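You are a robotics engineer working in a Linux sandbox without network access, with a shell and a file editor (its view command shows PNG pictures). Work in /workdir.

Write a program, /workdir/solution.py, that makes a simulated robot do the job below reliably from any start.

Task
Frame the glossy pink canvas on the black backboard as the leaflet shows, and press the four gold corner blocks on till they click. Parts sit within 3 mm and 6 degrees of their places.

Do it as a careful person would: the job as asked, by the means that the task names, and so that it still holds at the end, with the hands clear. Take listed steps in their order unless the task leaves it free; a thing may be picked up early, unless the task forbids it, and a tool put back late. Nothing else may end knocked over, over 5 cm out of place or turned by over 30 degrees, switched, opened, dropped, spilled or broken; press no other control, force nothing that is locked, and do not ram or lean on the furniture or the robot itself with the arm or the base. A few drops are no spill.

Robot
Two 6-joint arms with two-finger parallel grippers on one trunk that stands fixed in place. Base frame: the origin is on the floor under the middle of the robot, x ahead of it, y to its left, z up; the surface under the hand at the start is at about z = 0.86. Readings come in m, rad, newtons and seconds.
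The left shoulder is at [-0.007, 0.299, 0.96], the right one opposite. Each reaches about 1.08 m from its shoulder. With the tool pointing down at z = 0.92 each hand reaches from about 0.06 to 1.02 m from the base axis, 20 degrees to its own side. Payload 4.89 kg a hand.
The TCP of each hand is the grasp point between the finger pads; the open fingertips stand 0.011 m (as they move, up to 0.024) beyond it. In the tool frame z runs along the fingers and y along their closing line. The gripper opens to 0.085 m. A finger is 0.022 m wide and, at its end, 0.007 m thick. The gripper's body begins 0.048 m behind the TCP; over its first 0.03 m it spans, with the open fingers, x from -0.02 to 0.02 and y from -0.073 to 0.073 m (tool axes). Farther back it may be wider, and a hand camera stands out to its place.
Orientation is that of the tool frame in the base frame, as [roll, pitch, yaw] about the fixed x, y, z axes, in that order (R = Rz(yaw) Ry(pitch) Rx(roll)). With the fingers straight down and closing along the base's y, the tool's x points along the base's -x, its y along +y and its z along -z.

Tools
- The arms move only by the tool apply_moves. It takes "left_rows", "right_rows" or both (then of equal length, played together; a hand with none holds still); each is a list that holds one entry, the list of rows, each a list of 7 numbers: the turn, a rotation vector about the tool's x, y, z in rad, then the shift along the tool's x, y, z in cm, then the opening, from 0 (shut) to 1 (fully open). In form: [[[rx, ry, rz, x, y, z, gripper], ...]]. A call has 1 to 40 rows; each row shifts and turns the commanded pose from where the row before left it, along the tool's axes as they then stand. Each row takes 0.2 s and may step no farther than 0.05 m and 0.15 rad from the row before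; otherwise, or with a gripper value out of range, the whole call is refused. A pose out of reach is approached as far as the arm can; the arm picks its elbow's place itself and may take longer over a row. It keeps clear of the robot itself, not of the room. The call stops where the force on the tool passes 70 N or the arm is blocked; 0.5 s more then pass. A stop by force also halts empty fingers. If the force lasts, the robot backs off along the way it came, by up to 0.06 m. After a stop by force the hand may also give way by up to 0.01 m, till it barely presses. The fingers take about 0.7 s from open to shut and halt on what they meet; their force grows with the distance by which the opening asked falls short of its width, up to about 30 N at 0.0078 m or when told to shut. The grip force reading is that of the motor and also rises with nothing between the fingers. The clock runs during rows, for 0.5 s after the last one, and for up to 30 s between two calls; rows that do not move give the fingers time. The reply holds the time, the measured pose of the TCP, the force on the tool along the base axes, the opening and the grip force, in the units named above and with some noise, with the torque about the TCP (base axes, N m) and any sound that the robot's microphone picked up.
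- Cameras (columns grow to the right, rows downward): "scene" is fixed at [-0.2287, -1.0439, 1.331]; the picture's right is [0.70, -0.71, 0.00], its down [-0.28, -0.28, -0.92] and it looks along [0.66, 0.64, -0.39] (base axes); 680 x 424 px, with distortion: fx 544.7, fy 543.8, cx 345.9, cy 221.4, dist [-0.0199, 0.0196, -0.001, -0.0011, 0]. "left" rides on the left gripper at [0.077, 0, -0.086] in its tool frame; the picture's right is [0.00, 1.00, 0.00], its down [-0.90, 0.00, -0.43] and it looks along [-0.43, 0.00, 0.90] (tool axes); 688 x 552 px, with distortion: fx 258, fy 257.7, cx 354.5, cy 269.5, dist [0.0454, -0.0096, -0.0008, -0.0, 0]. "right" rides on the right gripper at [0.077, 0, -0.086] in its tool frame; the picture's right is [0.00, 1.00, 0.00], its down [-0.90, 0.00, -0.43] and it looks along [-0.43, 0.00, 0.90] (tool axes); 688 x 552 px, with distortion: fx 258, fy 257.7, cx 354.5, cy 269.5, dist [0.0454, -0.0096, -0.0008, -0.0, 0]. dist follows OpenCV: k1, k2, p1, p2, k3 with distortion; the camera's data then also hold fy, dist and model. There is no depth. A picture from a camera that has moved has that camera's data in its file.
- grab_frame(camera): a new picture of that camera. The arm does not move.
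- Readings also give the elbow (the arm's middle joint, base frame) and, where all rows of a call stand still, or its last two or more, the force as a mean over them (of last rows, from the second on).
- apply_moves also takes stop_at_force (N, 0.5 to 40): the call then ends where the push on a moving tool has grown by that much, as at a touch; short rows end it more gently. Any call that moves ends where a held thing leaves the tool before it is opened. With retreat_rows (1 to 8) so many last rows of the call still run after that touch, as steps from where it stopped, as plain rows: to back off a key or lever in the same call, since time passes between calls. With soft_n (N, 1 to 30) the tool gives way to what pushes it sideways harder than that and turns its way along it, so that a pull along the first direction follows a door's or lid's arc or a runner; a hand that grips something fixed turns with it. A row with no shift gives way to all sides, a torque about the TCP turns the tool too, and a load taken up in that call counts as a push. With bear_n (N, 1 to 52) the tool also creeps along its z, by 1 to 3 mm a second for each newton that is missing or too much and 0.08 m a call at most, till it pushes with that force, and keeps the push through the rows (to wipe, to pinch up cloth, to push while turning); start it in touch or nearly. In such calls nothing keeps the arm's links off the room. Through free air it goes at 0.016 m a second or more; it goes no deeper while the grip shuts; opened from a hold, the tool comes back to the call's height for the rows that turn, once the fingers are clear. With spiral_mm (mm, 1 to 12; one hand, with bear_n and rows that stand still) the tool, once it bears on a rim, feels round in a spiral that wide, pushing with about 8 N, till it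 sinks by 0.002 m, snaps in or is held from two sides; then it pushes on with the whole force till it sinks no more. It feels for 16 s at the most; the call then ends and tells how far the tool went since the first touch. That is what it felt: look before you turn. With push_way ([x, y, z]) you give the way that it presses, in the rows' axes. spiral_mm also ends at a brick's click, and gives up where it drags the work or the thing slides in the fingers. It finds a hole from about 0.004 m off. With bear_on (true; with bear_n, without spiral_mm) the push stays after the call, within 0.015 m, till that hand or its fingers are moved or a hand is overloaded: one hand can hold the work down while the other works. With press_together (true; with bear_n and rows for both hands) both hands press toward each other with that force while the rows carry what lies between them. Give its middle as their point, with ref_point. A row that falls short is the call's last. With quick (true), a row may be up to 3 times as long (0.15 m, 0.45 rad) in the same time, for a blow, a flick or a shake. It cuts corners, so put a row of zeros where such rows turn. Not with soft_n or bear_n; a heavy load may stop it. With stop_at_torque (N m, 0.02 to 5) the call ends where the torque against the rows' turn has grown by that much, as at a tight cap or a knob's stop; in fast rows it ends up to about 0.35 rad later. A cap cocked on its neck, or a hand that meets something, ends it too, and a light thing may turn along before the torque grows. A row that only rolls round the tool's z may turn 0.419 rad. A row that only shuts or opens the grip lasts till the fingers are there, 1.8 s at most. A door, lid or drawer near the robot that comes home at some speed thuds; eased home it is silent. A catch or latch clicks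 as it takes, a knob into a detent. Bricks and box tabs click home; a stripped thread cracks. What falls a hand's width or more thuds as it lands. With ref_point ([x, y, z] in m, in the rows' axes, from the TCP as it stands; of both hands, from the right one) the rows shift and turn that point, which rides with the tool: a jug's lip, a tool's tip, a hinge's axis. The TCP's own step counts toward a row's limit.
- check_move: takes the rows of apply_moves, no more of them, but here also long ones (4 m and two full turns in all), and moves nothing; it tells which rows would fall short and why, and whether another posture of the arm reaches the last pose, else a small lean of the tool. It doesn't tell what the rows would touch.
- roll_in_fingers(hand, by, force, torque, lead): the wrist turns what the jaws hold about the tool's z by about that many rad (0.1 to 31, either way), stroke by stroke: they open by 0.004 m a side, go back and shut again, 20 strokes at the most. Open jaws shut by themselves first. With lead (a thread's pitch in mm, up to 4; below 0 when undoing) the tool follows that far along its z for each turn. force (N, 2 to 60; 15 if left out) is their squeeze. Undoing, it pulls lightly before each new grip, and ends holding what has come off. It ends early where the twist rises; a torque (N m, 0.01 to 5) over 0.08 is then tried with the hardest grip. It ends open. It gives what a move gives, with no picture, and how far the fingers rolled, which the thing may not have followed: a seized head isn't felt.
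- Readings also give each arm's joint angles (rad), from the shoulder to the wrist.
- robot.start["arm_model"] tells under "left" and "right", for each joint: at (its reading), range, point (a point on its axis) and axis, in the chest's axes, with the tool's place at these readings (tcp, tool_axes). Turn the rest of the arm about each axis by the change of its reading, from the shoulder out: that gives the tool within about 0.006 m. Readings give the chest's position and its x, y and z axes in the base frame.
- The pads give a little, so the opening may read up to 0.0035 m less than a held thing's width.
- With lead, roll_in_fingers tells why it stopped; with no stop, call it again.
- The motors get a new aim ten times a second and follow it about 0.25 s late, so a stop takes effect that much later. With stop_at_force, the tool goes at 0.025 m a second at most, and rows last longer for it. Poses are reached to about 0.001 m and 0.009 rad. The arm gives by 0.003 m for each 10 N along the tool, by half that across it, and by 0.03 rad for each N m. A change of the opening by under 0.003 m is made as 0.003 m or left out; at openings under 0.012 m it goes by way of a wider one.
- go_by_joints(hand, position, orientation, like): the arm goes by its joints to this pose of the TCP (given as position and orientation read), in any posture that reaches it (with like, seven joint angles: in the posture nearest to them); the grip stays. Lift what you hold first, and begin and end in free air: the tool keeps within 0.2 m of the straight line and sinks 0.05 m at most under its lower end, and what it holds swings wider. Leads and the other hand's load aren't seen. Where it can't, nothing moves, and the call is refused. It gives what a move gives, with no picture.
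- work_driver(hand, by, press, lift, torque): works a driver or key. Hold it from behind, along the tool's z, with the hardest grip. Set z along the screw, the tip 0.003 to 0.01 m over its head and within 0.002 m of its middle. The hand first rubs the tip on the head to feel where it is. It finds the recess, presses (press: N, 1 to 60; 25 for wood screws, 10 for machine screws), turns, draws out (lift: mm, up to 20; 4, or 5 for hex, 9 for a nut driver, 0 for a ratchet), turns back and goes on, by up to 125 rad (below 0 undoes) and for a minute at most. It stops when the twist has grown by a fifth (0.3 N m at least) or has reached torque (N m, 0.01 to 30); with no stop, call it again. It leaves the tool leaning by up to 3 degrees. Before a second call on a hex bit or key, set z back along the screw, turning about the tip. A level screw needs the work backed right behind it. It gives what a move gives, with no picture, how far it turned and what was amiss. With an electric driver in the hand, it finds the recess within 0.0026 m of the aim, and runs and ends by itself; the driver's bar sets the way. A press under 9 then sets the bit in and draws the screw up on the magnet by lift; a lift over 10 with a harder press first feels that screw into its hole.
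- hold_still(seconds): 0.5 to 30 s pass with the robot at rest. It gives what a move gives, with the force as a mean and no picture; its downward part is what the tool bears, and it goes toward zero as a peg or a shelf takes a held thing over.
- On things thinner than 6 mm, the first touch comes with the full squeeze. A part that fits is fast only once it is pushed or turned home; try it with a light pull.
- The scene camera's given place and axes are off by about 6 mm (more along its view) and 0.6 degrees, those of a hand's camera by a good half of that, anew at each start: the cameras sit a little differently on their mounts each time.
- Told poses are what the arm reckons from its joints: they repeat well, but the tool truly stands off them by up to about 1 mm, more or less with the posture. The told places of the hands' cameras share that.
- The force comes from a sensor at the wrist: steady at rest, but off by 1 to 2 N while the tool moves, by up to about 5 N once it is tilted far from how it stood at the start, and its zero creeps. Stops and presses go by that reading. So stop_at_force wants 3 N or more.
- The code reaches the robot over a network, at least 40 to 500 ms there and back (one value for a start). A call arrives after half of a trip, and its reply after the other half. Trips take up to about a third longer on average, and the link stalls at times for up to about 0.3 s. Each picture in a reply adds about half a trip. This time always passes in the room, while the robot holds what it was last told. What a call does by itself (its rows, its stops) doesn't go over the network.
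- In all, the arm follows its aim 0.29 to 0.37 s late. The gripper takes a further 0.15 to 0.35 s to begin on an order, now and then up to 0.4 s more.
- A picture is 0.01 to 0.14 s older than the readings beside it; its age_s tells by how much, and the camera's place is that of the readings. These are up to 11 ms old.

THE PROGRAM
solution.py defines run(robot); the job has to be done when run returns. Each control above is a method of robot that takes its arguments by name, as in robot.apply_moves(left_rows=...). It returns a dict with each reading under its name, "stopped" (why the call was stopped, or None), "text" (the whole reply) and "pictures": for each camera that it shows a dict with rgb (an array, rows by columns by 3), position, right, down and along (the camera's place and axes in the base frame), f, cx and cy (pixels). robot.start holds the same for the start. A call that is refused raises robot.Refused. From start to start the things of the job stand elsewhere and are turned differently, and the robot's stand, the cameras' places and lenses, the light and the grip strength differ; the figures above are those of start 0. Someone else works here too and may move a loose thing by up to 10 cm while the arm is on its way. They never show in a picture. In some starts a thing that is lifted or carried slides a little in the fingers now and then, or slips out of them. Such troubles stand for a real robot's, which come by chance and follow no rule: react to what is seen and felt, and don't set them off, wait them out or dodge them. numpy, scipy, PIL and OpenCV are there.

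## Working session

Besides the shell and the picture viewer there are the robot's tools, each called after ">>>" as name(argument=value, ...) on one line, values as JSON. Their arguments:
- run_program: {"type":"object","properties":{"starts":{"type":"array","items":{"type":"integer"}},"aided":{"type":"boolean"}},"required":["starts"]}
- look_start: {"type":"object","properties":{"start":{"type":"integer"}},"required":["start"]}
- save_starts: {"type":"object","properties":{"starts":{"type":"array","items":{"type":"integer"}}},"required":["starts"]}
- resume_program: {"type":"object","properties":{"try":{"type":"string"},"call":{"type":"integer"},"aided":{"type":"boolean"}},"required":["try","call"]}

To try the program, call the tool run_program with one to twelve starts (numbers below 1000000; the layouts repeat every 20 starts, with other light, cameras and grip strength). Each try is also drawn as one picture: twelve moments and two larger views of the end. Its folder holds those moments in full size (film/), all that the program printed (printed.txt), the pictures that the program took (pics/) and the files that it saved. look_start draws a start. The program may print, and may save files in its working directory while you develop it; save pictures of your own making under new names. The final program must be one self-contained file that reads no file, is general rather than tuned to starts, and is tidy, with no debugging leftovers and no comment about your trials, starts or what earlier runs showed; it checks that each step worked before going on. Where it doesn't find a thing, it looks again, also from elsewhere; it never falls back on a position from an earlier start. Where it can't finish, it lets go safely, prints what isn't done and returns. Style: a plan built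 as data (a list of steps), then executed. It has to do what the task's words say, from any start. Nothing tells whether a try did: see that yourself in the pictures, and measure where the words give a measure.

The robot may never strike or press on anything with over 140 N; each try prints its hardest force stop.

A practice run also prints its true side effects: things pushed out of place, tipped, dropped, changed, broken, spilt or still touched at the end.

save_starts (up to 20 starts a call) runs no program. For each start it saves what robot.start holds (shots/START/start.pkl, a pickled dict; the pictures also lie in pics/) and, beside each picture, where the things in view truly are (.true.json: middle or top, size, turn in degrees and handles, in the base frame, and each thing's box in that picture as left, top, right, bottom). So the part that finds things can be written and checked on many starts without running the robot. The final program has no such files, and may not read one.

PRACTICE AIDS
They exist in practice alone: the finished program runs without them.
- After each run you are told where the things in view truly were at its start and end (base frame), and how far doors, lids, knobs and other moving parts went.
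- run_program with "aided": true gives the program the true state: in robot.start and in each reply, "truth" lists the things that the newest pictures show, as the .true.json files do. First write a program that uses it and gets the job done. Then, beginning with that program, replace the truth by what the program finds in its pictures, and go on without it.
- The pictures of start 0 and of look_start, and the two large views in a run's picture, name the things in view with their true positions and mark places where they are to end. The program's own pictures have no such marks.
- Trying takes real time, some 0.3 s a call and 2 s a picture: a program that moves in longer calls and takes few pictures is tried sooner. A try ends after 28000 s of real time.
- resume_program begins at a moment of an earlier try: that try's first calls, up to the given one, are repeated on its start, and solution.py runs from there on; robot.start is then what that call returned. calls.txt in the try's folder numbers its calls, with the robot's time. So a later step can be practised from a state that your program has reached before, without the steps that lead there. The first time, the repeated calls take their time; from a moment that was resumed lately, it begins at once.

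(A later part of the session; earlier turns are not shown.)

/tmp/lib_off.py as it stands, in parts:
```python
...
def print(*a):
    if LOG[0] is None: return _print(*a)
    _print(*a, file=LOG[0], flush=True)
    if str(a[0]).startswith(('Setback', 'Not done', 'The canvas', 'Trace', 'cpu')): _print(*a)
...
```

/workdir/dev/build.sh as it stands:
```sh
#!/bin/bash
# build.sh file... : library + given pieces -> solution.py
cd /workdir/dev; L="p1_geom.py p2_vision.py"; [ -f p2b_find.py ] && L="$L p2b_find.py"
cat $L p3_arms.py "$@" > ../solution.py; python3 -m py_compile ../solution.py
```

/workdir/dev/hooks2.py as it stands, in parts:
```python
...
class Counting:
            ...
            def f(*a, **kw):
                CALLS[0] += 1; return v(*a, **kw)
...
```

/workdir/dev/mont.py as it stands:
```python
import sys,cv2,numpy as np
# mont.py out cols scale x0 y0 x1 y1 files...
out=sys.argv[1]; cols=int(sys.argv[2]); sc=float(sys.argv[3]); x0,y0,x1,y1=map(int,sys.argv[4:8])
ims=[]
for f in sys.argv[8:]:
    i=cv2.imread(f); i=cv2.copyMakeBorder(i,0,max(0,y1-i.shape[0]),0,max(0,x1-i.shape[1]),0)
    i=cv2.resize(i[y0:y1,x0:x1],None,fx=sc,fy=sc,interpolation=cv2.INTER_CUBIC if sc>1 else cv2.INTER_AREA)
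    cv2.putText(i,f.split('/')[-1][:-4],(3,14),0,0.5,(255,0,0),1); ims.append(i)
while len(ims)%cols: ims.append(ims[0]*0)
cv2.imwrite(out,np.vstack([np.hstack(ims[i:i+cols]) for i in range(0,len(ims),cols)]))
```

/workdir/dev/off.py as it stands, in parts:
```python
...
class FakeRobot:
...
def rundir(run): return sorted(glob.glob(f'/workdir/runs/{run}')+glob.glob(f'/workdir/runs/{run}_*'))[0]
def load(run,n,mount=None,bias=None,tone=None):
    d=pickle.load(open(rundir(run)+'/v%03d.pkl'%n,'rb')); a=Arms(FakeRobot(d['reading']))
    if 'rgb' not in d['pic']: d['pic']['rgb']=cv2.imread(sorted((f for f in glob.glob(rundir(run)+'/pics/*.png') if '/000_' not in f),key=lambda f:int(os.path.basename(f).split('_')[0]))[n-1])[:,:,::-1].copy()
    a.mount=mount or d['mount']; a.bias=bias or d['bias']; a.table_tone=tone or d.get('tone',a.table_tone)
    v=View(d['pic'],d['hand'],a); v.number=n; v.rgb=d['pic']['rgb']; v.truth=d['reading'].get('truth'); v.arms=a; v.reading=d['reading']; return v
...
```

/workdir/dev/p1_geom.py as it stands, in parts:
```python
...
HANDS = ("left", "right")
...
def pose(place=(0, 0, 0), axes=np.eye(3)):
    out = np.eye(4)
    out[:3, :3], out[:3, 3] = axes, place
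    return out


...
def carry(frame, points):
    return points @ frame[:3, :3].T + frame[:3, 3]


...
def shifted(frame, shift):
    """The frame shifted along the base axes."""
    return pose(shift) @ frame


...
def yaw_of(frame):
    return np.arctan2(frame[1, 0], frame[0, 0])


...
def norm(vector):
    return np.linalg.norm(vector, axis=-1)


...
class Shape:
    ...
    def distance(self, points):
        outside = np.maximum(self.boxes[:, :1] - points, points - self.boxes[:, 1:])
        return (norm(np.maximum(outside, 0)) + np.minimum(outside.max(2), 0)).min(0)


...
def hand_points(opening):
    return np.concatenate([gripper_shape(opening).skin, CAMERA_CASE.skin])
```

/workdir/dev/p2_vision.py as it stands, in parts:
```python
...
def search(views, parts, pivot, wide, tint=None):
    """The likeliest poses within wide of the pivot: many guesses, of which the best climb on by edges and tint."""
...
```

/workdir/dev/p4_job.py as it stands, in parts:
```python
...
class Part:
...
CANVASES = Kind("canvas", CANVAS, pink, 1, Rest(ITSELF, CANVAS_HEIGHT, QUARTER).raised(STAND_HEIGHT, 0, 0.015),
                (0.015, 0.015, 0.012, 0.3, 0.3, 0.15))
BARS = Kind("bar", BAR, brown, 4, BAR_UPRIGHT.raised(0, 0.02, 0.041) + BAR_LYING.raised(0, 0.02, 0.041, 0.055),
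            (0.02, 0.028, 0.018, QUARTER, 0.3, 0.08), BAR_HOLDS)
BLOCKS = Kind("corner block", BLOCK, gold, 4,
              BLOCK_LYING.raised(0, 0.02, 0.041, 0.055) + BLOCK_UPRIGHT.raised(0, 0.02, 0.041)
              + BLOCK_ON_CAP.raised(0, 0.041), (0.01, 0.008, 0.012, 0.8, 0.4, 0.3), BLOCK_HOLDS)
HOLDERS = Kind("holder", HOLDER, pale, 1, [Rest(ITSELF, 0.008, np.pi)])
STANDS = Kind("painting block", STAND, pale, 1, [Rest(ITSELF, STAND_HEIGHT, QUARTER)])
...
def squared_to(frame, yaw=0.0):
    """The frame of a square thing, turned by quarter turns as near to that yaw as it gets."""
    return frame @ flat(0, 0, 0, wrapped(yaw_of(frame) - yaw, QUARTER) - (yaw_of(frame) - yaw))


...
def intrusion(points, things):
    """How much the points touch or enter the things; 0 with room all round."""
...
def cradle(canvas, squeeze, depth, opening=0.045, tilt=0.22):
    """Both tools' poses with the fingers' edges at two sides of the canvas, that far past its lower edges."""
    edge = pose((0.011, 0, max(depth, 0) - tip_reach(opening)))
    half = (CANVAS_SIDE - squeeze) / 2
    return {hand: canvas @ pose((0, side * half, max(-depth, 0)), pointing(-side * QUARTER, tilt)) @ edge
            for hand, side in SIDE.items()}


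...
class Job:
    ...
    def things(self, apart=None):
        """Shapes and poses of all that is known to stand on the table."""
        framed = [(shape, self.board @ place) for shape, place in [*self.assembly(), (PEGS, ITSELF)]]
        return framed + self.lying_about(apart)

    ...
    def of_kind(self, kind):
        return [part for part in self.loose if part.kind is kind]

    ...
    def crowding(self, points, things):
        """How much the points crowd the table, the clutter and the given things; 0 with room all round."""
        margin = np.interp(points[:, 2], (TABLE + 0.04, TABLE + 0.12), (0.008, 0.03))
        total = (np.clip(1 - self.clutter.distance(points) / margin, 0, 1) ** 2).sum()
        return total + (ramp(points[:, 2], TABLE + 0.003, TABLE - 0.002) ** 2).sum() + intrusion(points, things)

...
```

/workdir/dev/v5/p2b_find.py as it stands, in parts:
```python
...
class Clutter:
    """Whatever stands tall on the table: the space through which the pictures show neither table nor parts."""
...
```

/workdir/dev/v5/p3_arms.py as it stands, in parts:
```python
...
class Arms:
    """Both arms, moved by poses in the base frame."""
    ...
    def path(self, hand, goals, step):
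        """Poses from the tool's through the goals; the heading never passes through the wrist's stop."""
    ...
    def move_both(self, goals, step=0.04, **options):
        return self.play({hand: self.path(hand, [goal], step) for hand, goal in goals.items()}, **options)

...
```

```bash
cd /workdir/runs/018_start21; python3 ../../dev/mont.py /tmp/m.png 2 1 0 0 688 552 pics/069_left.png pics/070_right.png; python3 - <<'E'
import pickle
for k in (25,27,28):
    v=pickle.load(open('v%03d.pkl'%k,'rb'))
    for t in v['reading']['truth']:
        if t['name'] in ('glossy pink canvas','frame backboard','painting block'): print(k,{a:b for a,b in t.items() if a in('name','centre','size','yaw','tilt')})
E
```

```text
25 {'name': 'frame backboard', 'centre': [0.478, -0.006, 0.876], 'size': [0.204, 0.204, 0.033], 'yaw': -88.0, 'tilt': 0}
25 {'name': 'glossy pink canvas', 'centre': [0.411, 0.213, 0.899], 'size': [0.15, 0.15, 0.018], 'yaw': -97.0, 'tilt': 0}
27 {'name': 'frame backboard', 'centre': [0.478, -0.006, 0.876], 'size': [0.204, 0.204, 0.033], 'yaw': -88.0, 'tilt': 0}
27 {'name': 'glossy pink canvas', 'centre': [0.479, -0.006, 0.918], 'size': [0.15, 0.15, 0.018], 'yaw': -89.0, 'tilt': 22}
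27 {'name': 'painting block', 'centre': [0.411, 0.213, 0.875], 'size': [0.1, 0.1, 0.03], 'yaw': -97.0, 'tilt': 0}
28 {'name': 'frame backboard', 'centre': [0.478, -0.006, 0.876], 'size': [0.204, 0.204, 0.033], 'yaw': -88.0, 'tilt': 0}
28 {'name': 'glossy pink canvas', 'centre': [0.479, -0.006, 0.918], 'size': [0.15, 0.15, 0.018], 'yaw': -89.0, 'tilt': 22}
28 {'name': 'painting block', 'centre': [0.411, 0.213, 0.875], 'size': [0.1, 0.1, 0.03], 'yaw': -97.0, 'tilt': 0}
```

View /tmp/m.png

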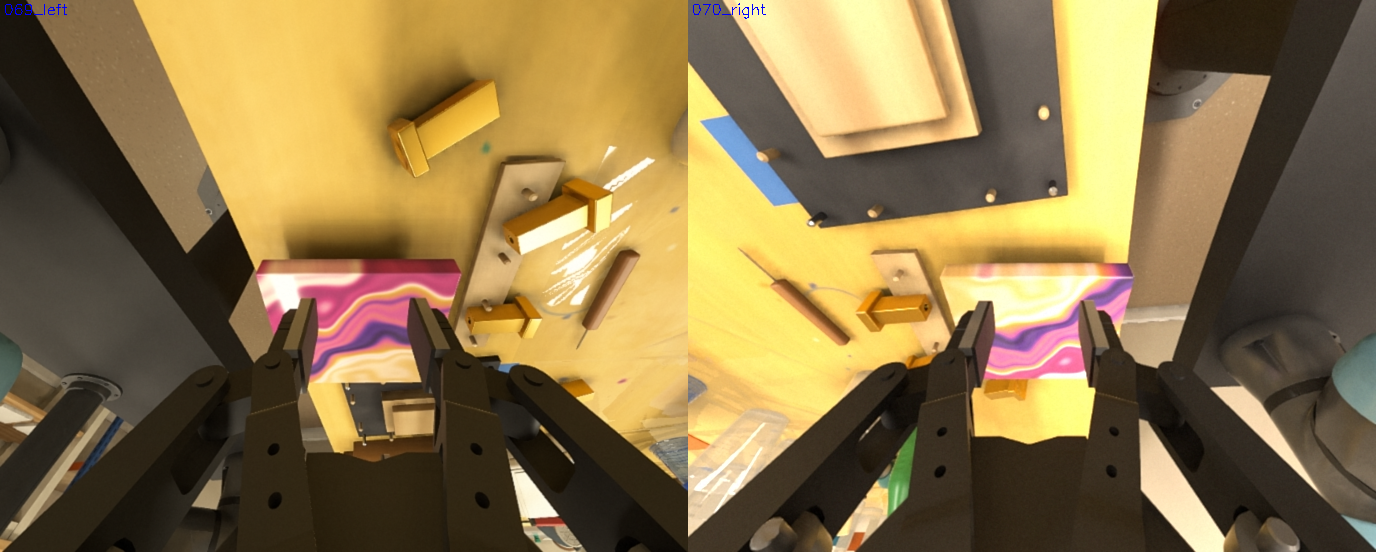

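```bash
cd /workdir/runs/018_start21; ls pics | grep png | sed -n 26,40p | tr '\n' ' '; set -- $(ls pics | grep png | grep -v "^000" | sed -n 27,28p); echo $@; python3 ../../dev/mont.py /tmp/m.png 2 1 0 0 688 552 pics/$1 pics/$2
```

```text
053_right.png 056_right.png 069_left.png 070_right.png 088_left.png 089_right.png 116_left.png 117_right.png 119_left.png 120_right.png 122_left.png 123_right.png 125_left.png 126_right.png 129_left.png 088_left.png 089_right.png
```

View /tmp/m.png

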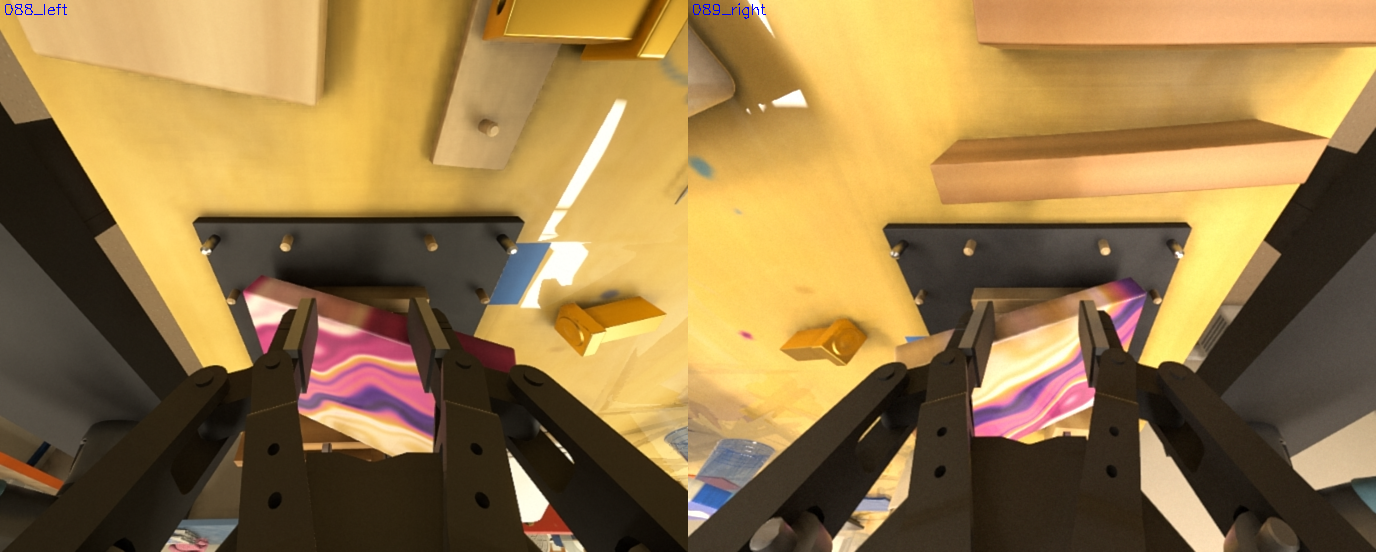

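```bash
cd /workdir/runs/018_start21; sed -n 54,72p calls.txt | tr '\n' ';'; echo; cat ../../dev/xbase.py | head -40; for r in ../018_start*; do echo $r; grep -A22 ">> lay_canvas" $r/log.txt | grep -E "^   t" | sed -n 9,12p | sed -E 's/e\[[^]]*\]//g; s/op [0-9.]+//g; s/ +/ /g' | cut -c1-150; grep "F <genexpr> None" $r/log.txt | awk '{print $NF}' | sort | uniq -c | tr '\n' ' '; echo; done
```

```text
54 112.8 s grab_frame;55 113.0 s grab_frame;56 114.2 s apply_moves;57 117.5 s apply_moves;58 118.8 s apply_moves;59 120.3 s apply_moves;60 121.8 s apply_moves;61 123.3 s apply_moves;62 124.9 s apply_moves;63 127.8 s apply_moves;64 132.1 s apply_moves;65 136.4 s apply_moves;66 140.8 s apply_moves;67 144.7 s apply_moves;68 146.2 s apply_moves;69 146.3 s grab_frame;70 146.5 s grab_frame;71 148.2 s apply_moves;72 149.7 s apply_moves;
import numpy as np, cv2, pickle, time
from scipy.spatial.transform import Rotation as Rot
def rpy(o): return Rot.from_euler('xyz', o).as_matrix()
def rv(v): return Rot.from_rotvec(v).as_matrix()
def Rz(a): return rv([0,0,a])
DOWN=np.diag([-1.,1,-1])
def unit(v): v=np.asarray(v,float); return v/np.linalg.norm(v)
class X:
    def __init__(s,robot):
        s.r=robot; s.last=robot.start; s.n=0
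        s.p={h:np.array(s.last[h+'_position']) for h in('left','right')}
        s.R={h:rpy(s.last[h+'_orientation']) for h in('left','right')}
        s.g={h:min(1,s.last[h+'_opening']/0.085) for h in('left','right')}
        s.truth={}; s.tr(s.last)
    def tr(s,r):
        t=r.get('truth')
        if t: s.T=t
    def things(s,name): return [t for t in s.T if t['name']==name]
    def sync(s,h):
        s.p[h]=np.array(s.last[h+'_position']); s.R[h]=rpy(s.last[h+'_orientation'])
    def rows(s,h,p,R,g,step=0.04,turn=0.14,n=None):
        p0,R0=s.p[h],s.R[h]
        w=Rot.from_matrix(R0.T@R).as_rotvec()
        n=n or max(1,int(np.ceil(max(np.linalg.norm(p-p0)/step,np.linalg.norm(w)/turn))))
        out=[]
        for i in range(n):
            Ri=R0@rv(w*i/n)
            out.append([*(w/n),*(Ri.T@(p-p0)/n*100),g])
        return [[float(x) for x in r] for r in out]
    def go(s,h,p=None,R=None,g=None,step=0.04,hold=0,n=None,**kw):
        p=s.p[h] if p is None else np.array(p,float); R=s.R[h] if R is None else R; g=s.g[h] if g is None else g
        rows=s.rows(h,p,R,g,step,n=n)+[[0,0,0,0,0,0,g]]*hold
        for i in range(0,len(rows),40):
            r=s.r.apply_moves(**{h+'_rows':[rows[i:i+40]]},**kw); s.last=r; s.tr(r)
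            if r['stopped']: break
        s.p[h],s.R[h],s.g[h]=p,R,g
        e=np.array(r[h+'_position'])-p
        er=Rot.from_matrix(rpy(r[h+'_orientation'])@R.T).as_rotvec()
        print('go',h,np.round(p,4),'err',np.round(e*1000,1),np.round(er,3),'F',r[h+'_wrist_force'],'op',r[h+'_opening'],r[h+'_grip_force'],r['stopped'],'t',r['clock'],list(r.get('pictures',{})))
        if r['stopped'] or kw or np.linalg.norm(e)>0.005: s.sync(h)
../018_start21
 t125 c62 l [421.4 298.7 917.6] F[0.0, 3.5, 1.9] r [401.2 125.2 917.6] F[0.0, -3.0, 1.5] 
 t128 c63 l [421.6 298.3 946.7] F[0.2, 3.3, -0.7] r [401.7 125.5 945.7] F[-0.4, -3.5, -0.3] 
 t132 c64 l [436.1 242.7 948. ] F[0.8, 3.4, -0.5] r [421.9 68.9 948.3] F[-1.2, -2.6, 0.5] 
 t136 c65 l [449.9 186.6 947.5] F[0.7, 4.4, -0.5] r [442.8 13.1 947.2] F[-1.5, -3.2, 0.3] 
      6 22 
../018_start23
 t121 c62 l [422.2 144.3 912.1] F[0.7, 4.0, 0.7] r [428.5 -31.6 911.3] F[-0.9, -5.2, 0.4] 
 t124 c63 l [422.7 144.6 941. ] F[-0.6, 4.4, -0.8] r [428.5 -30.1 941.2] F[0.1, -4.9, -0.6] 
 t128 c64 l [431.6 85.7 944.2] F[-0.9, 4.6, -0.1] r [438.3 -89.5 942.9] F[0.6, -3.9, -0.5] 
 t133 c65 l [441.8 27.8 941.8] F[-2.2, 4.3, -0.7] r [ 448.5 -147.3 942.4] F[1.1, -4.0, -0.2] 
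     18 1 
../018_start24
 t124 c59 l [389.3 151.3 903.6] F[-0.6, 5.8, -0.4] r [388.7 -20.9 903. ] F[0.5, -3.6, -0.1] 
 t127 c60 l [388.4 151.1 933.1] F[0.2, 4.6, -1.9] r [388.1 -20.4 932.6] F[-1.0, -3.3, -1.5] 
 t132 c61 l [392.5 91. 934.6] F[1.0, 4.8, -1.9] r [393. -81.1 932.9] F[-2.2, -2.9, -0.7] 
 t133 c62 l [392.5 90.7 933.9] F[0.2, 5.6, -1.6] r [393.3 -80. 933.3] F[-0.7, -4.0, -0.8] 
      6 0       6 1 
../018_start26
 t140 c59 l [474.7 149.3 933.6] F[0.4, 3.2, -1.0] r [448.6 -23.2 932.7] F[-0.8, -3.4, -1.4] 
 t142 c60 l [476.1 148.5 933.6] F[0.6, 4.6, -0.6] r [449.5 -21.5 933.4] F[-0.8, -5.1, -1.4] 
 t146 c61 l [479.9 90.7 934. ] F[0.8, 5.2, -0.6] r [465. -80.4 932.2] F[-1.3, -4.7, -0.8] 
 t151 c62 l [484.7 33.1 933.9] F[1.1, 5.8, -0.5] r [ 480.2 -139. 933.1] F[-2.1, -4.8, -0.6] 
      6 0       6 1 
../018_start27
 t127 c59 l [424.1 318.3 934. ] F[0.1, 3.7, -2.1] r [403.5 146.8 932.3] F[0.0, -3.4, 0.0] 
 t128 c60 l [423.9 318. 933.9] F[0.3, 4.3, -2.1] r [403.6 146.9 932.7] F[-0.6, -4.2, -0.1] 
 t133 c61 l [428.9 260.3 934.7] F[0.6, 4.2, -1.2] r [414.6 89. 933.6] F[-0.3, -3.4, 1.1] 
 t137 c62 l [434.2 200.6 934.7] F[-0.1, 4.7, -2.6] r [424.3 29.2 933.9] F[-1.2, -3.4, -0.3] 
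     18 1 
../018_start28
 t144 c60 l [383.8 315.2 903.5] F[1.1, 2.9, 0.6] r [371.9 143.4 903.4] F[-0.1, -5.3, 1.8] 
 t147 c61 l [383.3 315.2 932.5] F[0.4, 3.6, -0.8] r [372. 144. 933.1] F[-0.1, -4.9, -0.1] 
 t151 c62 l [388.6 256. 933.1] F[1.3, 3.7, -1.0] r [381.9 84.6 932.9] F[-1.2, -4.4, -0.5] 
 t156 c63 l [395.6 197.4 933.2] F[0.3, 4.4, -0.9] r [393.1 26.6 932.5] F[-1.0, -5.1, -0.7] 
     18 1 
../018_start29
 t260 c147 l [451.3 266.4 934.2] F[1.9, 3.1, -0.5] r [440.3 93.8 931.8] F[-1.7, -3.7, -1.5] 
 t262 c148 l [451. 265.5 933.8] F[2.2, 4.8, -0.3] r [441.1 94.7 933.6] F[-2.0, -5.4, -1.4] 
 t266 c149 l [452.4 207.3 933.6] F[1.7, 5.2, -0.4] r [440.9 36.6 933.5] F[-1.4, -4.5, -0.7] 
 t270 c150 l [454.4 147.6 933.4] F[1.9, 5.9, -0.2] r [441.9 -22.6 933.4] F[-1.2, -5.0, -0.5] 
     12 1 
../018_start31
 t158 c59 l [530.4 230.4 932.7] F[-0.7, 4.1, -1.2] r [559.3 59.8 933.2] F[0.8, -4.5, -2.4] 
 t163 c60 l [538.3 170.8 933.2] F[-0.9, 4.6, -0.8] r [556.8 -1.4 934.1] F[1.5, -4.5, -1.4] 
 t168 c61 l [544.5 111.7 933.2] F[-0.5, 4.6, -0.6] r [555.4 -61.3 933.5] F[0.0, -4.5, -2.2] 
 t170 c62 l [545.2 111.9 933.5] F[-0.7, 5.0, -0.9] r [555.3 -60.3 934.1] F[0.6, -4.7, -1.9] 
     12 0 
../018_start33
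 t133 c60 l [335.5 206.2 932.3] F[-0.8, 4.2, -1.6] r [361.5 35.1 932.5] F[0.8, -3.6, -3.1] 
 t134 c61 l [336.4 205.9 932.9] F[-1.3, 5.4, -1.8] r [361.7 36.2 933.9] F[1.8, -5.0, -2.5] 
 t139 c62 l [373.6 157.6 933. ] F[-1.8, 6.0, -1.5] r [393.4 -12.1 932.6] F[1.8, -5.3, -2.4] 
 t143 c63 l [412.6 110.4 935. ] F[-1.8, 6.0, -1.1] r [427.2 -59.5 933.1] F[1.4, -4.9, -1.7] 
     18 1 
../018_start37
 t126 c61 l [347. 303.4 903.9] F[0.3, 4.1, 1.7] r [342.9 130.3 903.7] F[0.1, -5.8, 0.3] 
 t129 c62 l [346.4 303. 933.5] F[-0.2, 4.5, -1.5] r [343.2 131.3 933.3] F[-0.1, -5.0, -1.4] 
 t134 c63 l [368.6 247.4 933.5] F[0.3, 4.3, -0.8] r [363.2 75. 933.4] F[-0.6, -4.2, -1.1] 
 t138 c64 l [391.4 190.8 933.7] F[0.0, 3.8, -1.2] r [382.4 18.2 933.4] F[-0.3, -4.3, -1.0] 
     18 0 
```

```bash
cd /workdir/dev; cat off.py; sed -n 1,40p t7.py; ls ../runs/018_start21/survey*
```

```text
import os,sys,glob,json,resource
src=''.join(open('/workdir/dev/'+f).read() for f in ('p1_geom.py','p2_vision.py','p2b_find.py','p3_arms.py','hooks.py','p4_job.py',*globals().get('EXTRA',())))
open('/tmp/lib_off.py','w').write(src)
exec(compile(src,'/tmp/lib_off.py','exec'))
class FakeRobot:
    def __init__(s,r): s.start=r
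def rundir(run): return sorted(glob.glob(f'/workdir/runs/{run}')+glob.glob(f'/workdir/runs/{run}_*'))[0]
def load(run,n,mount=None,bias=None,tone=None):
    d=pickle.load(open(rundir(run)+'/v%03d.pkl'%n,'rb')); a=Arms(FakeRobot(d['reading']))
    if 'rgb' not in d['pic']: d['pic']['rgb']=cv2.imread(sorted((f for f in glob.glob(rundir(run)+'/pics/*.png') if '/000_' not in f),key=lambda f:int(os.path.basename(f).split('_')[0]))[n-1])[:,:,::-1].copy()
    a.mount=mount or d['mount']; a.bias=bias or d['bias']; a.table_tone=tone or d.get('tone',a.table_tone)
    v=View(d['pic'],d['hand'],a); v.number=n; v.rgb=d['pic']['rgb']; v.truth=d['reading'].get('truth'); v.arms=a; v.reading=d['reading']; return v
def draw(v,items,sc=2,crop=None,others=(),allpts=False):
    im=cv2.resize(v.rgb[:,:,::-1],None,fx=sc,fy=sc,interpolation=cv2.INTER_CUBIC)
    cols=[(255,0,0),(0,0,255),(0,255,0),(255,0,255),(255,255,0)]
    for k,(s,T) in enumerate(items):
        px=v.project(carry(T,s.points)) if allpts else v.edges(s,T,[*others,*[it for j,it in enumerate(items) if j!=k]])[1]
        for u in px: cv2.circle(im,tuple(int(a) for a in((u+.5)*sc)),1,cols[k%5],-1)
    if crop is not None:
        if len(crop)==3:
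            c=v.project(np.array(crop[0])); x0=int(np.clip(c[0]-crop[1]//2,0,688-crop[1])); y0=int(np.clip(c[1]-crop[2]//2,0,552-crop[2])); crop=(x0,y0,x0+crop[1],y0+crop[2])
        im=im[int(crop[1]*sc):int(crop[3]*sc),int(crop[0]*sc):int(crop[2]*sc)]
    return im
def sheet(ims,cols,name='a.jpg'):
    ims=list(ims)
    while len(ims)%cols: ims.append(ims[0]*0)
    cv2.imwrite('/workdir/v/'+name,np.vstack([np.hstack(ims[i:i+cols]) for i in range(0,len(ims),cols)]))
def truth_of(views):
    out=[]
    for v in views:
        for t in v.truth or []:
            if not any(u['name']==t['name'] and norm(np.array(u['centre'])-t['centre'])<.004 for u in out): out.append(t)
    return out
def loadrun(run,ns=range(1,19),last=25,relearn=True):
    l=load(run,last); vs=[load(run,n,l.arms.mount,l.arms.bias,l.arms.table_tone) for n in ns]
    if relearn:
        for h in HANDS: l.arms.table_tone[h][:]=0; learn_table_tone([v for v in vs if v.hand==h])
    return vs
def mem(): return resource.getrusage(resource.RUSAGE_SELF).ru_maxrss//1024
def P(x,y,z,r,p,yw): return pose(np.array([x,y,z])/1000,Rotation.from_euler('xyz',[r,p,yw],degrees=True).as_matrix())
exec(open('/workdir/dev/t6.py').read())
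def surveys(run):
    L=open(rundir(run)+'/log.txt').read().split('\n'); firsts=[]
    for i,l in enumerate(L):
        if l.startswith('>> survey'): firsts.append(int(next(x for x in L[i:] if x.startswith('   look')).split()[1]))
    lasts=sorted(int(f[-7:-4]) for f in glob.glob(rundir(run)+'/survey*.pkl'))
    return [(max(f for f in firsts if f<=l),l) for l in lasts]
def resurvey(run,k,kinds=None,show=True):
    a,b=surveys(run)[k]; d=pickle.load(open(rundir(run)+'/survey%03d.pkl'%b,'rb'))
    vs=loadrun(run,range(a,(a+18) if k==0 else b+1),25,relearn=(k==0)); T=truth_of(vs[::-1]); j=Job(FakeRobot(vs[-1].reading)); j.board=d['board']; j.area=tabletop(vs)
    for seat in (RISER,*SIDES.values(),*CORNERS.values()):
        if tdist(Part(seat.kind,j.board@seat.pose),T)<4: j.filled.append(seat)
    for kind in kinds or (CANVASES,BARS,BLOCKS,HOLDERS):
        REC.clear(); t=time.time(); j.find(kind,vs); t=time.time()-t
        acc=[r for r in REC if r[0] in j.loose]; bad=[r for r in REC if tdist(r[0],T)>12]
        M=lambda r:r[3]+(r[2]+r[4])/2; f=lambda r:'%.2f s%.2f t%.0f(%.0f)'%(M(r),r[3],np.degrees(np.arccos(np.clip(r[0].pose[2,2],-1,1))),tdist(r[0],T))
        if show and REC: print(run,k,'front %.0f'%(j.area[0,0]*1000),kind.name[:6],'%.0fs'%t,*map(f,acc),'| false',*map(f,sorted(bad,key=lambda r:-M(r))[:2]))
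    return j,vs,T
../runs/018_start21/survey024.pkl
../runs/018_start21/survey049.pkl
../runs/018_start21/survey069.pkl
../runs/018_start21/survey089.pkl
../runs/018_start21/survey109.pkl
../runs/018_start21/survey129.pkl
../runs/018_start21/survey149.pkl
../runs/018_start21/survey169.pkl
```

```bash
cd /workdir/dev; cat >> off.py <<'E'
def job_from(run,n):
    d=pickle.load(open(rundir(run)+'/survey%03d.pkl'%n,'rb')); v=load(run,n); j=Job(FakeRobot(v.reading)); j.arms=v.arms; j.board=d['board']
    K={k.name:k for k in (CANVASES,BARS,BLOCKS,HOLDERS,STANDS)}; j.loose=[Part(K[a],b) for a,b in d['loose']]
    c=Clutter.__new__(Clutter); c.standing=np.unpackbits(d['standing'])[:np.prod(d['shape'])].reshape(d['shape']).astype(bool); c.room=ndimage.distance_transform_edt(~c.standing)*c.STEP; j.clutter=c
    return j
E
cat > t8.py <<'E'
exec(open('/workdir/dev/off.py').read())
for run in sorted(glob.glob('/workdir/runs/018_*')+glob.glob('/workdir/runs/015_*')+glob.glob('/workdir/runs/017_*')):
    run=os.path.basename(run); n=sorted(int(f[-7:-4]) for f in glob.glob(rundir(run)+'/survey*.pkl'))[0]
    j=job_from(run,n); part=j.of_kind(CANVASES)[0]; part.pose=squared_to(part.pose,yaw_of(j.board)); things,points=j.things(part),hand_points(.045)
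    out=[]
    for depth in (.005,.001,-.004,-.009):
        c=[(j.crowding(carry(t,points),[]),intrusion(carry(t,points),things)) for t in cradle(part.pose,-.008,depth).values()]
        out.append('/'.join('%.1f+%.1f'%x for x in c))
    print(run,*out)
    if run=='018_start21':
        for h,t in cradle(part.pose,-.008,.005).items():
            P_=carry(t,points); d=j.clutter.distance(P_); print(h,P_[d.argmin()],d.min())
        print(np.argwhere(j.clutter.standing[:50,:,:3]).shape)
        im=(j.clutter.standing*np.arange(1,j.clutter.standing.shape[2]+1)).max(2); cv2.imwrite('/tmp/m.png',cv2.resize(np.uint8((im>0)*80+im*4)[::-1,::-1],None,fx=4,fy=4,interpolation=cv2.INTER_NEAREST))
E
python3 t8.py
```

```text
015_start10 0.0+0.0/0.0+0.0 0.0+0.0/0.0+0.0 0.0+0.0/0.0+0.0 0.0+0.0/0.0+0.0
015_start12 0.0+0.0/0.0+0.0 0.0+0.0/0.0+0.0 0.0+0.0/0.0+0.0 0.0+0.0/0.0+0.0
015_start14 0.0+12.6/0.0+0.0 0.0+1.8/0.0+0.0 0.0+0.0/0.0+0.0 0.0+0.0/0.0+0.0
015_start15 0.0+0.0/0.0+0.0 0.0+0.0/0.0+0.0 0.0+0.0/0.0+0.0 0.0+0.0/0.0+0.0
015_start16 0.0+0.0/0.0+0.0 0.0+0.0/0.0+0.0 0.0+0.0/0.0+0.0 0.0+0.0/0.0+0.0
015_start5 0.5+0.0/0.0+0.0 0.4+0.0/0.0+0.0 0.3+0.0/0.0+0.0 0.1+0.0/0.0+0.0
017_start12 0.0+0.0/0.0+0.0 0.0+0.0/0.0+0.0 0.0+0.0/0.0+0.0 0.0+0.0/0.0+0.0
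017_start14 0.0+11.8/0.0+0.0 0.0+1.3/0.0+0.0 0.0+0.0/0.0+0.0 0.0+0.0/0.0+0.0
017_start18 0.0+0.0/0.0+0.0 0.0+0.0/0.0+0.0 0.0+0.0/0.0+0.0 0.0+0.0/0.0+0.0
017_start2 0.0+0.0/0.0+0.0 0.0+0.0/0.0+0.0 0.0+0.0/0.0+0.0 0.0+0.0/0.0+0.0
018_start21 0.0+0.0/8.4+0.0 0.0+0.0/6.9+0.0 0.0+0.0/4.4+0.0 0.0+0.0/2.9+0.0
left [0.4753 0.2827 0.929 ] 0.057449591272430066
right [0.3695 0.1105 0.9051] 0.0036605104099067753
(3762, 3)
018_start23 0.9+3.5/0.0+0.0 0.5+1.4/0.0+0.0 0.1+0.0/0.0+0.0 0.0+0.0/0.0+0.0
018_start24 0.0+0.0/0.0+0.0 0.0+0.0/0.0+0.0 0.0+0.0/0.0+0.0 0.0+0.0/0.0+0.0
018_start26 0.0+0.0/0.0+0.0 0.0+0.0/0.0+0.0 0.0+0.0/0.0+0.0 0.0+0.0/0.0+0.0
018_start27 0.0+0.0/0.0+0.0 0.0+0.0/0.0+0.0 0.0+0.0/0.0+0.0 0.0+0.0/0.0+0.0
018_start28 0.0+0.0/0.0+0.0 0.0+0.0/0.0+0.0 0.0+0.0/0.0+0.0 0.0+0.0/0.0+0.0
018_start29 0.0+0.0/0.0+0.0 0.0+0.0/0.0+0.0 0.0+0.0/0.0+0.0 0.0+0.0/0.0+0.0
018_start31 0.0+0.0/0.0+0.0 0.0+0.0/0.0+0.0 0.0+0.0/0.0+0.0 0.0+0.0/0.0+0.0
018_start33 0.0+0.0/0.0+0.0 0.0+0.0/0.0+0.0 0.0+0.0/0.0+0.0 0.0+0.0/0.0+0.0
018_start37 0.0+0.0/0.0+0.0 0.0+0.0/0.0+0.0 0.0+0.0/0.0+0.0 0.0+0.0/0.0+0.0
```

```bash
cd /workdir/dev; python3 - <<'E'
import pickle,glob,re,numpy as np
from scipy.spatial.transform import Rotation as R
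for d in sorted(glob.glob('/workdir/runs/018_*')+glob.glob('/workdir/runs/015_*')+glob.glob('/workdir/runs/017_*')):
    L=open(d+'/log.txt').read()
    m=re.search(r'F <genexpr> None \[(\d+), (\d+)\]',L)
    if not m: continue
    v=pickle.load(open(d+'/v%03d.pkl'%int(m[2]),'rb')); r=v['reading']; v0=pickle.load(open(d+'/v%03d.pkl'%(int(m[1])-1),'rb'))['reading']
    t=[t for t in r['truth'] if 'canvas' in t['name']][0]
    a,b=np.array(r['left_position']),np.array(r['right_position'])
    yl,yr=[R.from_euler('xyz',r[h+'_orientation']).as_matrix()[:,1] for h in('left','right')]
    print(d[-11:],'cz',t['centre'][2],'tilt',t['tilt'],'tcp z %.1f sep %.1f'%((a[2]+b[2])*500,np.linalg.norm(a-b)*1000),'yaw mismatch %.3f'%np.cross(yl,-yr)[2],'dF',*[np.round(np.array(r[h+'_wrist_force'])-v0[h+'_wrist_force'],1) for h in('left','right')],'dT',*[np.round(np.array(r[h+'_torque'])-v0[h+'_torque'],2) for h in('left','right')])
E
```

```text
015_start10 cz 0.928 tilt 1 tcp z 932.6 sep 171.3 yaw mismatch 0.006 dF [ 0.   4.7 -0.8] [-0.6 -4.4 -1.8] dT [0.04 0.   0.07] [-0.06 -0.04 -0.05]
015_start12 cz 0.927 tilt 1 tcp z 933.6 sep 172.6 yaw mismatch 0.000 dF [ 0.1  5.3 -0.7] [ 0.1 -4.2 -0.9] dT [ 0.    0.08 -0.01] [-0.16 -0.03 -0.01]
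015_start14 cz 0.929 tilt 0 tcp z 942.4 sep 172.8 yaw mismatch -0.000 dF [ 0.4  5.2 -0.9] [ 0.1 -4.9 -0.6] dT [ 0.1   0.06 -0.01] [-0.17  0.02 -0.02]
015_start15 cz 0.929 tilt 0 tcp z 933.0 sep 170.7 yaw mismatch 0.002 dF [ 0.1  6.  -1.5] [-0.4 -5.5 -0.9] dT [-0.08 -0.03  0.01] [-0.01 -0.04 -0.01]
015_start16 cz 0.928 tilt 1 tcp z 932.9 sep 170.9 yaw mismatch 0.000 dF [ 0.   5.6 -0.8] [ 0.  -5.  -1.2] dT [ 0.07 -0.03  0.07] [-0.11  0.06 -0.04]
/015_start5 cz 0.928 tilt 1 tcp z 933.1 sep 172.9 yaw mismatch 0.005 dF [ 1.3  4.3 -0.7] [-0.7 -4.3 -0.8] dT [ 0.1   0.07 -0.04] [-0.08  0.03 -0.01]
017_start12 cz 0.927 tilt 0 tcp z 932.5 sep 171.2 yaw mismatch -0.002 dF [-0.7  5.5 -0.8] [ 0.6 -4.9 -1.4] dT [0.01 0.09 0.01] [-0.09 -0.04 -0.08]
017_start14 cz 0.929 tilt 1 tcp z 942.4 sep 173.4 yaw mismatch -0.001 dF [ 0.9  5.2 -1.3] [-0.3 -4.8 -1.7] dT [ 0.04 -0.02  0.06] [-0.07  0.12  0.11]
017_start18 cz 0.929 tilt 1 tcp z 932.9 sep 172.0 yaw mismatch 0.002 dF [ 0.   4.6 -1.2] [-1.7 -4.3 -1.4] dT [ 0.08 -0.1   0.12] [-0.13 -0.13 -0.03]
/017_start2 cz 0.929 tilt 1 tcp z 932.5 sep 170.4 yaw mismatch 0.001 dF [-0.1  4.9 -0.8] [-0.7 -4.4 -1.3] dT [ 0.06 -0.04 -0.06] [-0.13 -0.04  0.01]
018_start21 cz 0.918 tilt 22 tcp z 946.4 sep 173.2 yaw mismatch -0.002 dF [-0.4  5.9 -0.4] [-0.2 -5.6 -0.7] dT [0.02 0.02 0.12] [-0.06 -0.02 -0.16]
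018_start23 cz 0.929 tilt 1 tcp z 942.1 sep 174.1 yaw mismatch 0.000 dF [-0.4  4.5 -0.8] [ 0.8 -4.2 -0.5] dT [ 0.04  0.05 -0.04] [-0.12  0.03 -0.09]
018_start24 cz 0.929 tilt 0 tcp z 933.7 sep 170.8 yaw mismatch -0.002 dF [-0.1  5.8 -1.2] [-1.2 -5.  -1.2] dT [ 0.04 -0.01 -0.03] [-0.12 -0.15  0.06]
018_start26 cz 0.929 tilt 0 tcp z 932.6 sep 170.8 yaw mismatch -0.003 dF [-0.3  6.5 -1.3] [-0.1 -5.6 -0.4] dT [-0.05  0.01  0.06] [-0.1  -0.03  0.06]
018_start27 cz 0.929 tilt 1 tcp z 933.5 sep 172.0 yaw mismatch 0.002 dF [-0.1  4.2 -0.7] [-0.2 -4.  -1. ] dT [0.06 0.01 0.01] [-0.08 -0.04  0.01]
018_start28 cz 0.928 tilt 1 tcp z 932.2 sep 170.9 yaw mismatch 0.007 dF [ 0.3  4.6 -1.5] [-0.6 -3.7 -1.4] dT [-0.06  0.    0.1 ] [-0.05  0.01 -0.01]
018_start29 cz 0.928 tilt 1 tcp z 932.8 sep 171.7 yaw mismatch 0.000 dF [ 1.4  5.3 -0.6] [-2.2 -4.9 -1.2] dT [0.04 0.01 0.09] [-0.09 -0.08  0.07]
018_start31 cz 0.928 tilt 0 tcp z 932.1 sep 170.0 yaw mismatch -0.005 dF [-0.4  5.8 -1.1] [-0.3 -4.1 -1.8] dT [-0.02 -0.06 -0.08] [-0.21 -0.03  0.05]
018_start33 cz 0.927 tilt 1 tcp z 932.2 sep 170.3 yaw mismatch 0.000 dF [-1.7  5.3 -1.6] [ 0.6 -4.8 -1.1] dT [ 0.09  0.01 -0.12] [-0.22 -0.15 -0.22]
018_start37 cz 0.928 tilt 0 tcp z 932.3 sep 171.3 yaw mismatch -0.001 dF [ 0.1  5.2 -0.7] [-0.1 -4.3 -0.8] dT [ 0.07 -0.06  0.03] [-0.19  0.05 -0.04]
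```

```bash
cd /workdir/dev; cat > e10.py <<'E'


def run(robot):
    arms = Arms(robot)
    def show(tag):
        r = robot.grab_frame(camera='left'); t = [t for t in r['truth'] if 'canvas' in t['name']][0]; q = arms.reading
        print(tag, t['centre'], t['tilt'], [q[h + '_wrist_force'] for h in HANDS], [q[h + '_torque'] for h in HANDS])
    show('start')
    for k in range(3):
        arms.move_both({h: shifted(arms.pose(h), Z * 0.01) for h in HANDS}, step=0.004, rest=3); show('lift')
    for k in range(4):
        arms.move_both({h: shifted(arms.pose(h), (0.009, -0.03, 0)) for h in HANDS}, step=0.004, rest=3); show('go')
E
./build.sh e10.py
```

```text
(no output)
```

>>> resume_program(try="018_start21", call=62, aided=true)

```text
start 21: the program ran to its end; ended at 144 s after 15 calls; force stops 0; side effects: frame canvas is still touched; picture: runs/019_start21/film.png
truly, at the start (base frame, m): frame backboard middle [0.478, -0.006, 0.876], turned -88.0 degrees; glossy pink canvas middle [0.411, 0.213, 0.899], turned -97.0 degrees; frame bar middle [0.445, -0.155, 0.883], turned 4.0 degrees; frame bar middle [0.42, -0.206, 0.883], turned 1.0 degrees; frame bar middle [0.446, -0.242, 0.883], turned -1.0 degrees; frame bar middle [0.488, -0.283, 0.883], turned 1.0 degrees; corner block middle [0.481, 0.369, 0.873], turned 22.0 degrees; corner block middle [0.565, 0.296, 0.878], turned -4.0 degrees; corner block middle [0.676, 0.015, 0.873], turned 16.0 degrees; corner block middle [0.551, 0.19, 0.878], turned -2.0 degrees; corner block holder middle [0.54, 0.234, 0.87], turned -94.0 degrees; stir stick middle [0.648, 0.327, 0.937], turned -35.0 degrees; dust pick middle [0.655, 0.18, 0.865], turned 94.0 degrees; stir stick middle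 [0.693, 0.347, 0.937], turned 82.0 degrees; stir stick middle [0.654, 0.376, 0.937], turned -157.0 degrees; stick pot middle [0.665, 0.35, 0.895], turned 90.0 degrees
truly, at the end (base frame, m): frame backboard middle [0.478, -0.006, 0.876], turned -88.0 degrees; glossy pink canvas middle [0.446, 0.093, 0.929], turned -96.0 degrees; frame bar middle [0.445, -0.155, 0.883], turned 4.0 degrees; frame bar middle [0.42, -0.206, 0.883], turned 1.0 degrees; frame bar middle [0.446, -0.242, 0.883], turned -1.0 degrees; frame bar middle [0.488, -0.283, 0.883], turned 1.0 degrees; corner block middle [0.481, 0.369, 0.873], turned 22.0 degrees; corner block middle [0.565, 0.296, 0.878], turned -4.0 degrees; corner block middle [0.676, 0.015, 0.873], turned 16.0 degrees; corner block middle [0.551, 0.19, 0.878], turned -2.0 degrees; painting block middle [0.411, 0.213, 0.875], turned -97.0 degrees; corner block holder middle [0.54, 0.234, 0.87], turned -94.0 degrees; dust pick middle [0.655, 0.18, 0.865], turned 94.0 degrees; stir stick middle [0.648, 0.327, 0.937], turned -35.0 degrees; stick pot middle [0.665, 0.35, 0.895], turned 90.0 degrees; stir stick middle [0.654, 0.376, 0.937], turned -157.0 degrees
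truly, parts that move: alcohol spray bottle trigger turns from 0 (shut) to 20 (open) degrees: -0 at the start, -0 to -0 on the way, -0 at the end; brush case lid turns from 0 (shut) to 105 (open) degrees: -0 at the start, -0 to -0 on the way, -0 at the end
start [0.411, 0.212, 0.899] 0 [[0.0, 3.5, 1.9], [0.0, -3.0, 1.5]] [[0.08, 0.09, -0.09], [-0.41, -0.01, -0.07]]
lift [0.411, 0.212, 0.909] 0 [[0.3, 2.7, -0.8], [-0.2, -2.8, 0.6]] [[0.16, 0.07, -0.11], [-0.22, -0.08, -0.09]]
lift [0.411, 0.212, 0.919] 0 [[0.4, 2.8, -0.7], [-1.0, -2.1, 0.3]] [[0.18, 0.0, -0.06], [-0.32, -0.15, -0.05]]
lift [0.411, 0.212, 0.929] 1 [[-0.1, 2.5, -0.9], [0.5, -2.3, -0.4]] [[0.2, 0.05, -0.13], [-0.25, -0.02, -0.1]]
go [0.42, 0.183, 0.929] 0 [[0.7, 3.1, -0.9], [-0.7, -2.0, 0.5]] [[0.1, 0.02, 0.0], [-0.34, -0.05, 0.02]]
go [0.429, 0.153, 0.929] 1 [[0.7, 3.4, -0.3], [-1.4, -2.3, 0.9]] [[0.15, 0.04, -0.05], [-0.35, -0.17, -0.05]]
go [0.437, 0.123, 0.929] 1 [[0.5, 3.3, -0.2], [-0.3, -2.0, 0.9]] [[0.16, 0.05, -0.05], [-0.39, -0.07, -0.05]]
go [0.446, 0.093, 0.929] 1 [[1.1, 3.2, -0.3], [-1.1, -2.6, 0.6]] [[0.19, 0.09, -0.02], [-0.31, -0.11, -0.02]]
```

```bash
cd /workdir/dev; cat > e11.py <<'E'


def run(robot):
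    q = robot.start
    for h in HANDS:
        r = robot.grab_frame(camera=h); t = [t for t in r['truth'] if 'canvas' in t['name']][0]
    print(t['centre'], t['tilt'], [q[h + '_wrist_force'] for h in HANDS], [q[h + '_torque'] for h in HANDS])
E
./build.sh e11.py
```

```text
(no output)
```

>>> resume_program(try="018_start21", call=65, aided=true)

```text
start 21: the program ran to its end; ended at 137 s after 2 calls; force stops 0; side effects: frame canvas is still touched; picture: runs/020_start21/film.png
truly, at the start (base frame, m): frame backboard middle [0.478, -0.006, 0.876], turned -88.0 degrees; glossy pink canvas middle [0.411, 0.213, 0.899], turned -97.0 degrees; frame bar middle [0.445, -0.155, 0.883], turned 4.0 degrees; frame bar middle [0.42, -0.206, 0.883], turned 1.0 degrees; frame bar middle [0.446, -0.242, 0.883], turned -1.0 degrees; frame bar middle [0.488, -0.283, 0.883], turned 1.0 degrees; corner block middle [0.481, 0.369, 0.873], turned 22.0 degrees; corner block middle [0.565, 0.296, 0.878], turned -4.0 degrees; corner block middle [0.676, 0.015, 0.873], turned 16.0 degrees; corner block middle [0.551, 0.19, 0.878], turned -2.0 degrees; corner block holder middle [0.54, 0.234, 0.87], turned -94.0 degrees; stir stick middle [0.648, 0.327, 0.937], turned -35.0 degrees; dust pick middle [0.655, 0.18, 0.865], turned 94.0 degrees; stir stick middle [0.693, 0.347, 0.937], turned 82.0 degrees; stir stick middle [0.654, 0.376, 0.937], turned -157.0 degrees; stick pot middle [0.665, 0.35, 0.895], turned 90.0 degrees
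truly, at the end (base frame, m): frame backboard middle [0.478, -0.006, 0.876], turned -88.0 degrees; glossy pink canvas middle [0.446, 0.1, 0.925], turned -92.0 degrees; frame bar middle [0.445, -0.155, 0.883], turned 4.0 degrees; frame bar middle [0.42, -0.206, 0.883], turned 1.0 degrees; frame bar middle [0.446, -0.242, 0.883], turned -1.0 degrees; frame bar middle [0.488, -0.283, 0.883], turned 1.0 degrees; corner block middle [0.481, 0.369, 0.873], turned 22.0 degrees; corner block middle [0.565, 0.296, 0.878], turned -4.0 degrees; corner block middle [0.676, 0.015, 0.873], turned 16.0 degrees; corner block middle [0.551, 0.19, 0.878], turned -2.0 degrees; painting block middle [0.411, 0.213, 0.875], turned -97.0 degrees; corner block holder middle [0.54, 0.234, 0.87], turned -94.0 degrees; dust pick middle [0.655, 0.18, 0.865], turned 94.0 degrees; stir stick middle [0.648, 0.327, 0.937], turned -35.0 degrees; stick pot middle [0.665, 0.35, 0.895], turned 90.0 degrees; stir stick middle [0.654, 0.376, 0.937], turned -157.0 degrees
[0.446, 0.1, 0.925] 8 [[0.7, 4.4, -0.5], [-1.5, -3.2, 0.3]] [[0.14, 0.06, 0.05], [-0.36, -0.19, -0.06]]
```

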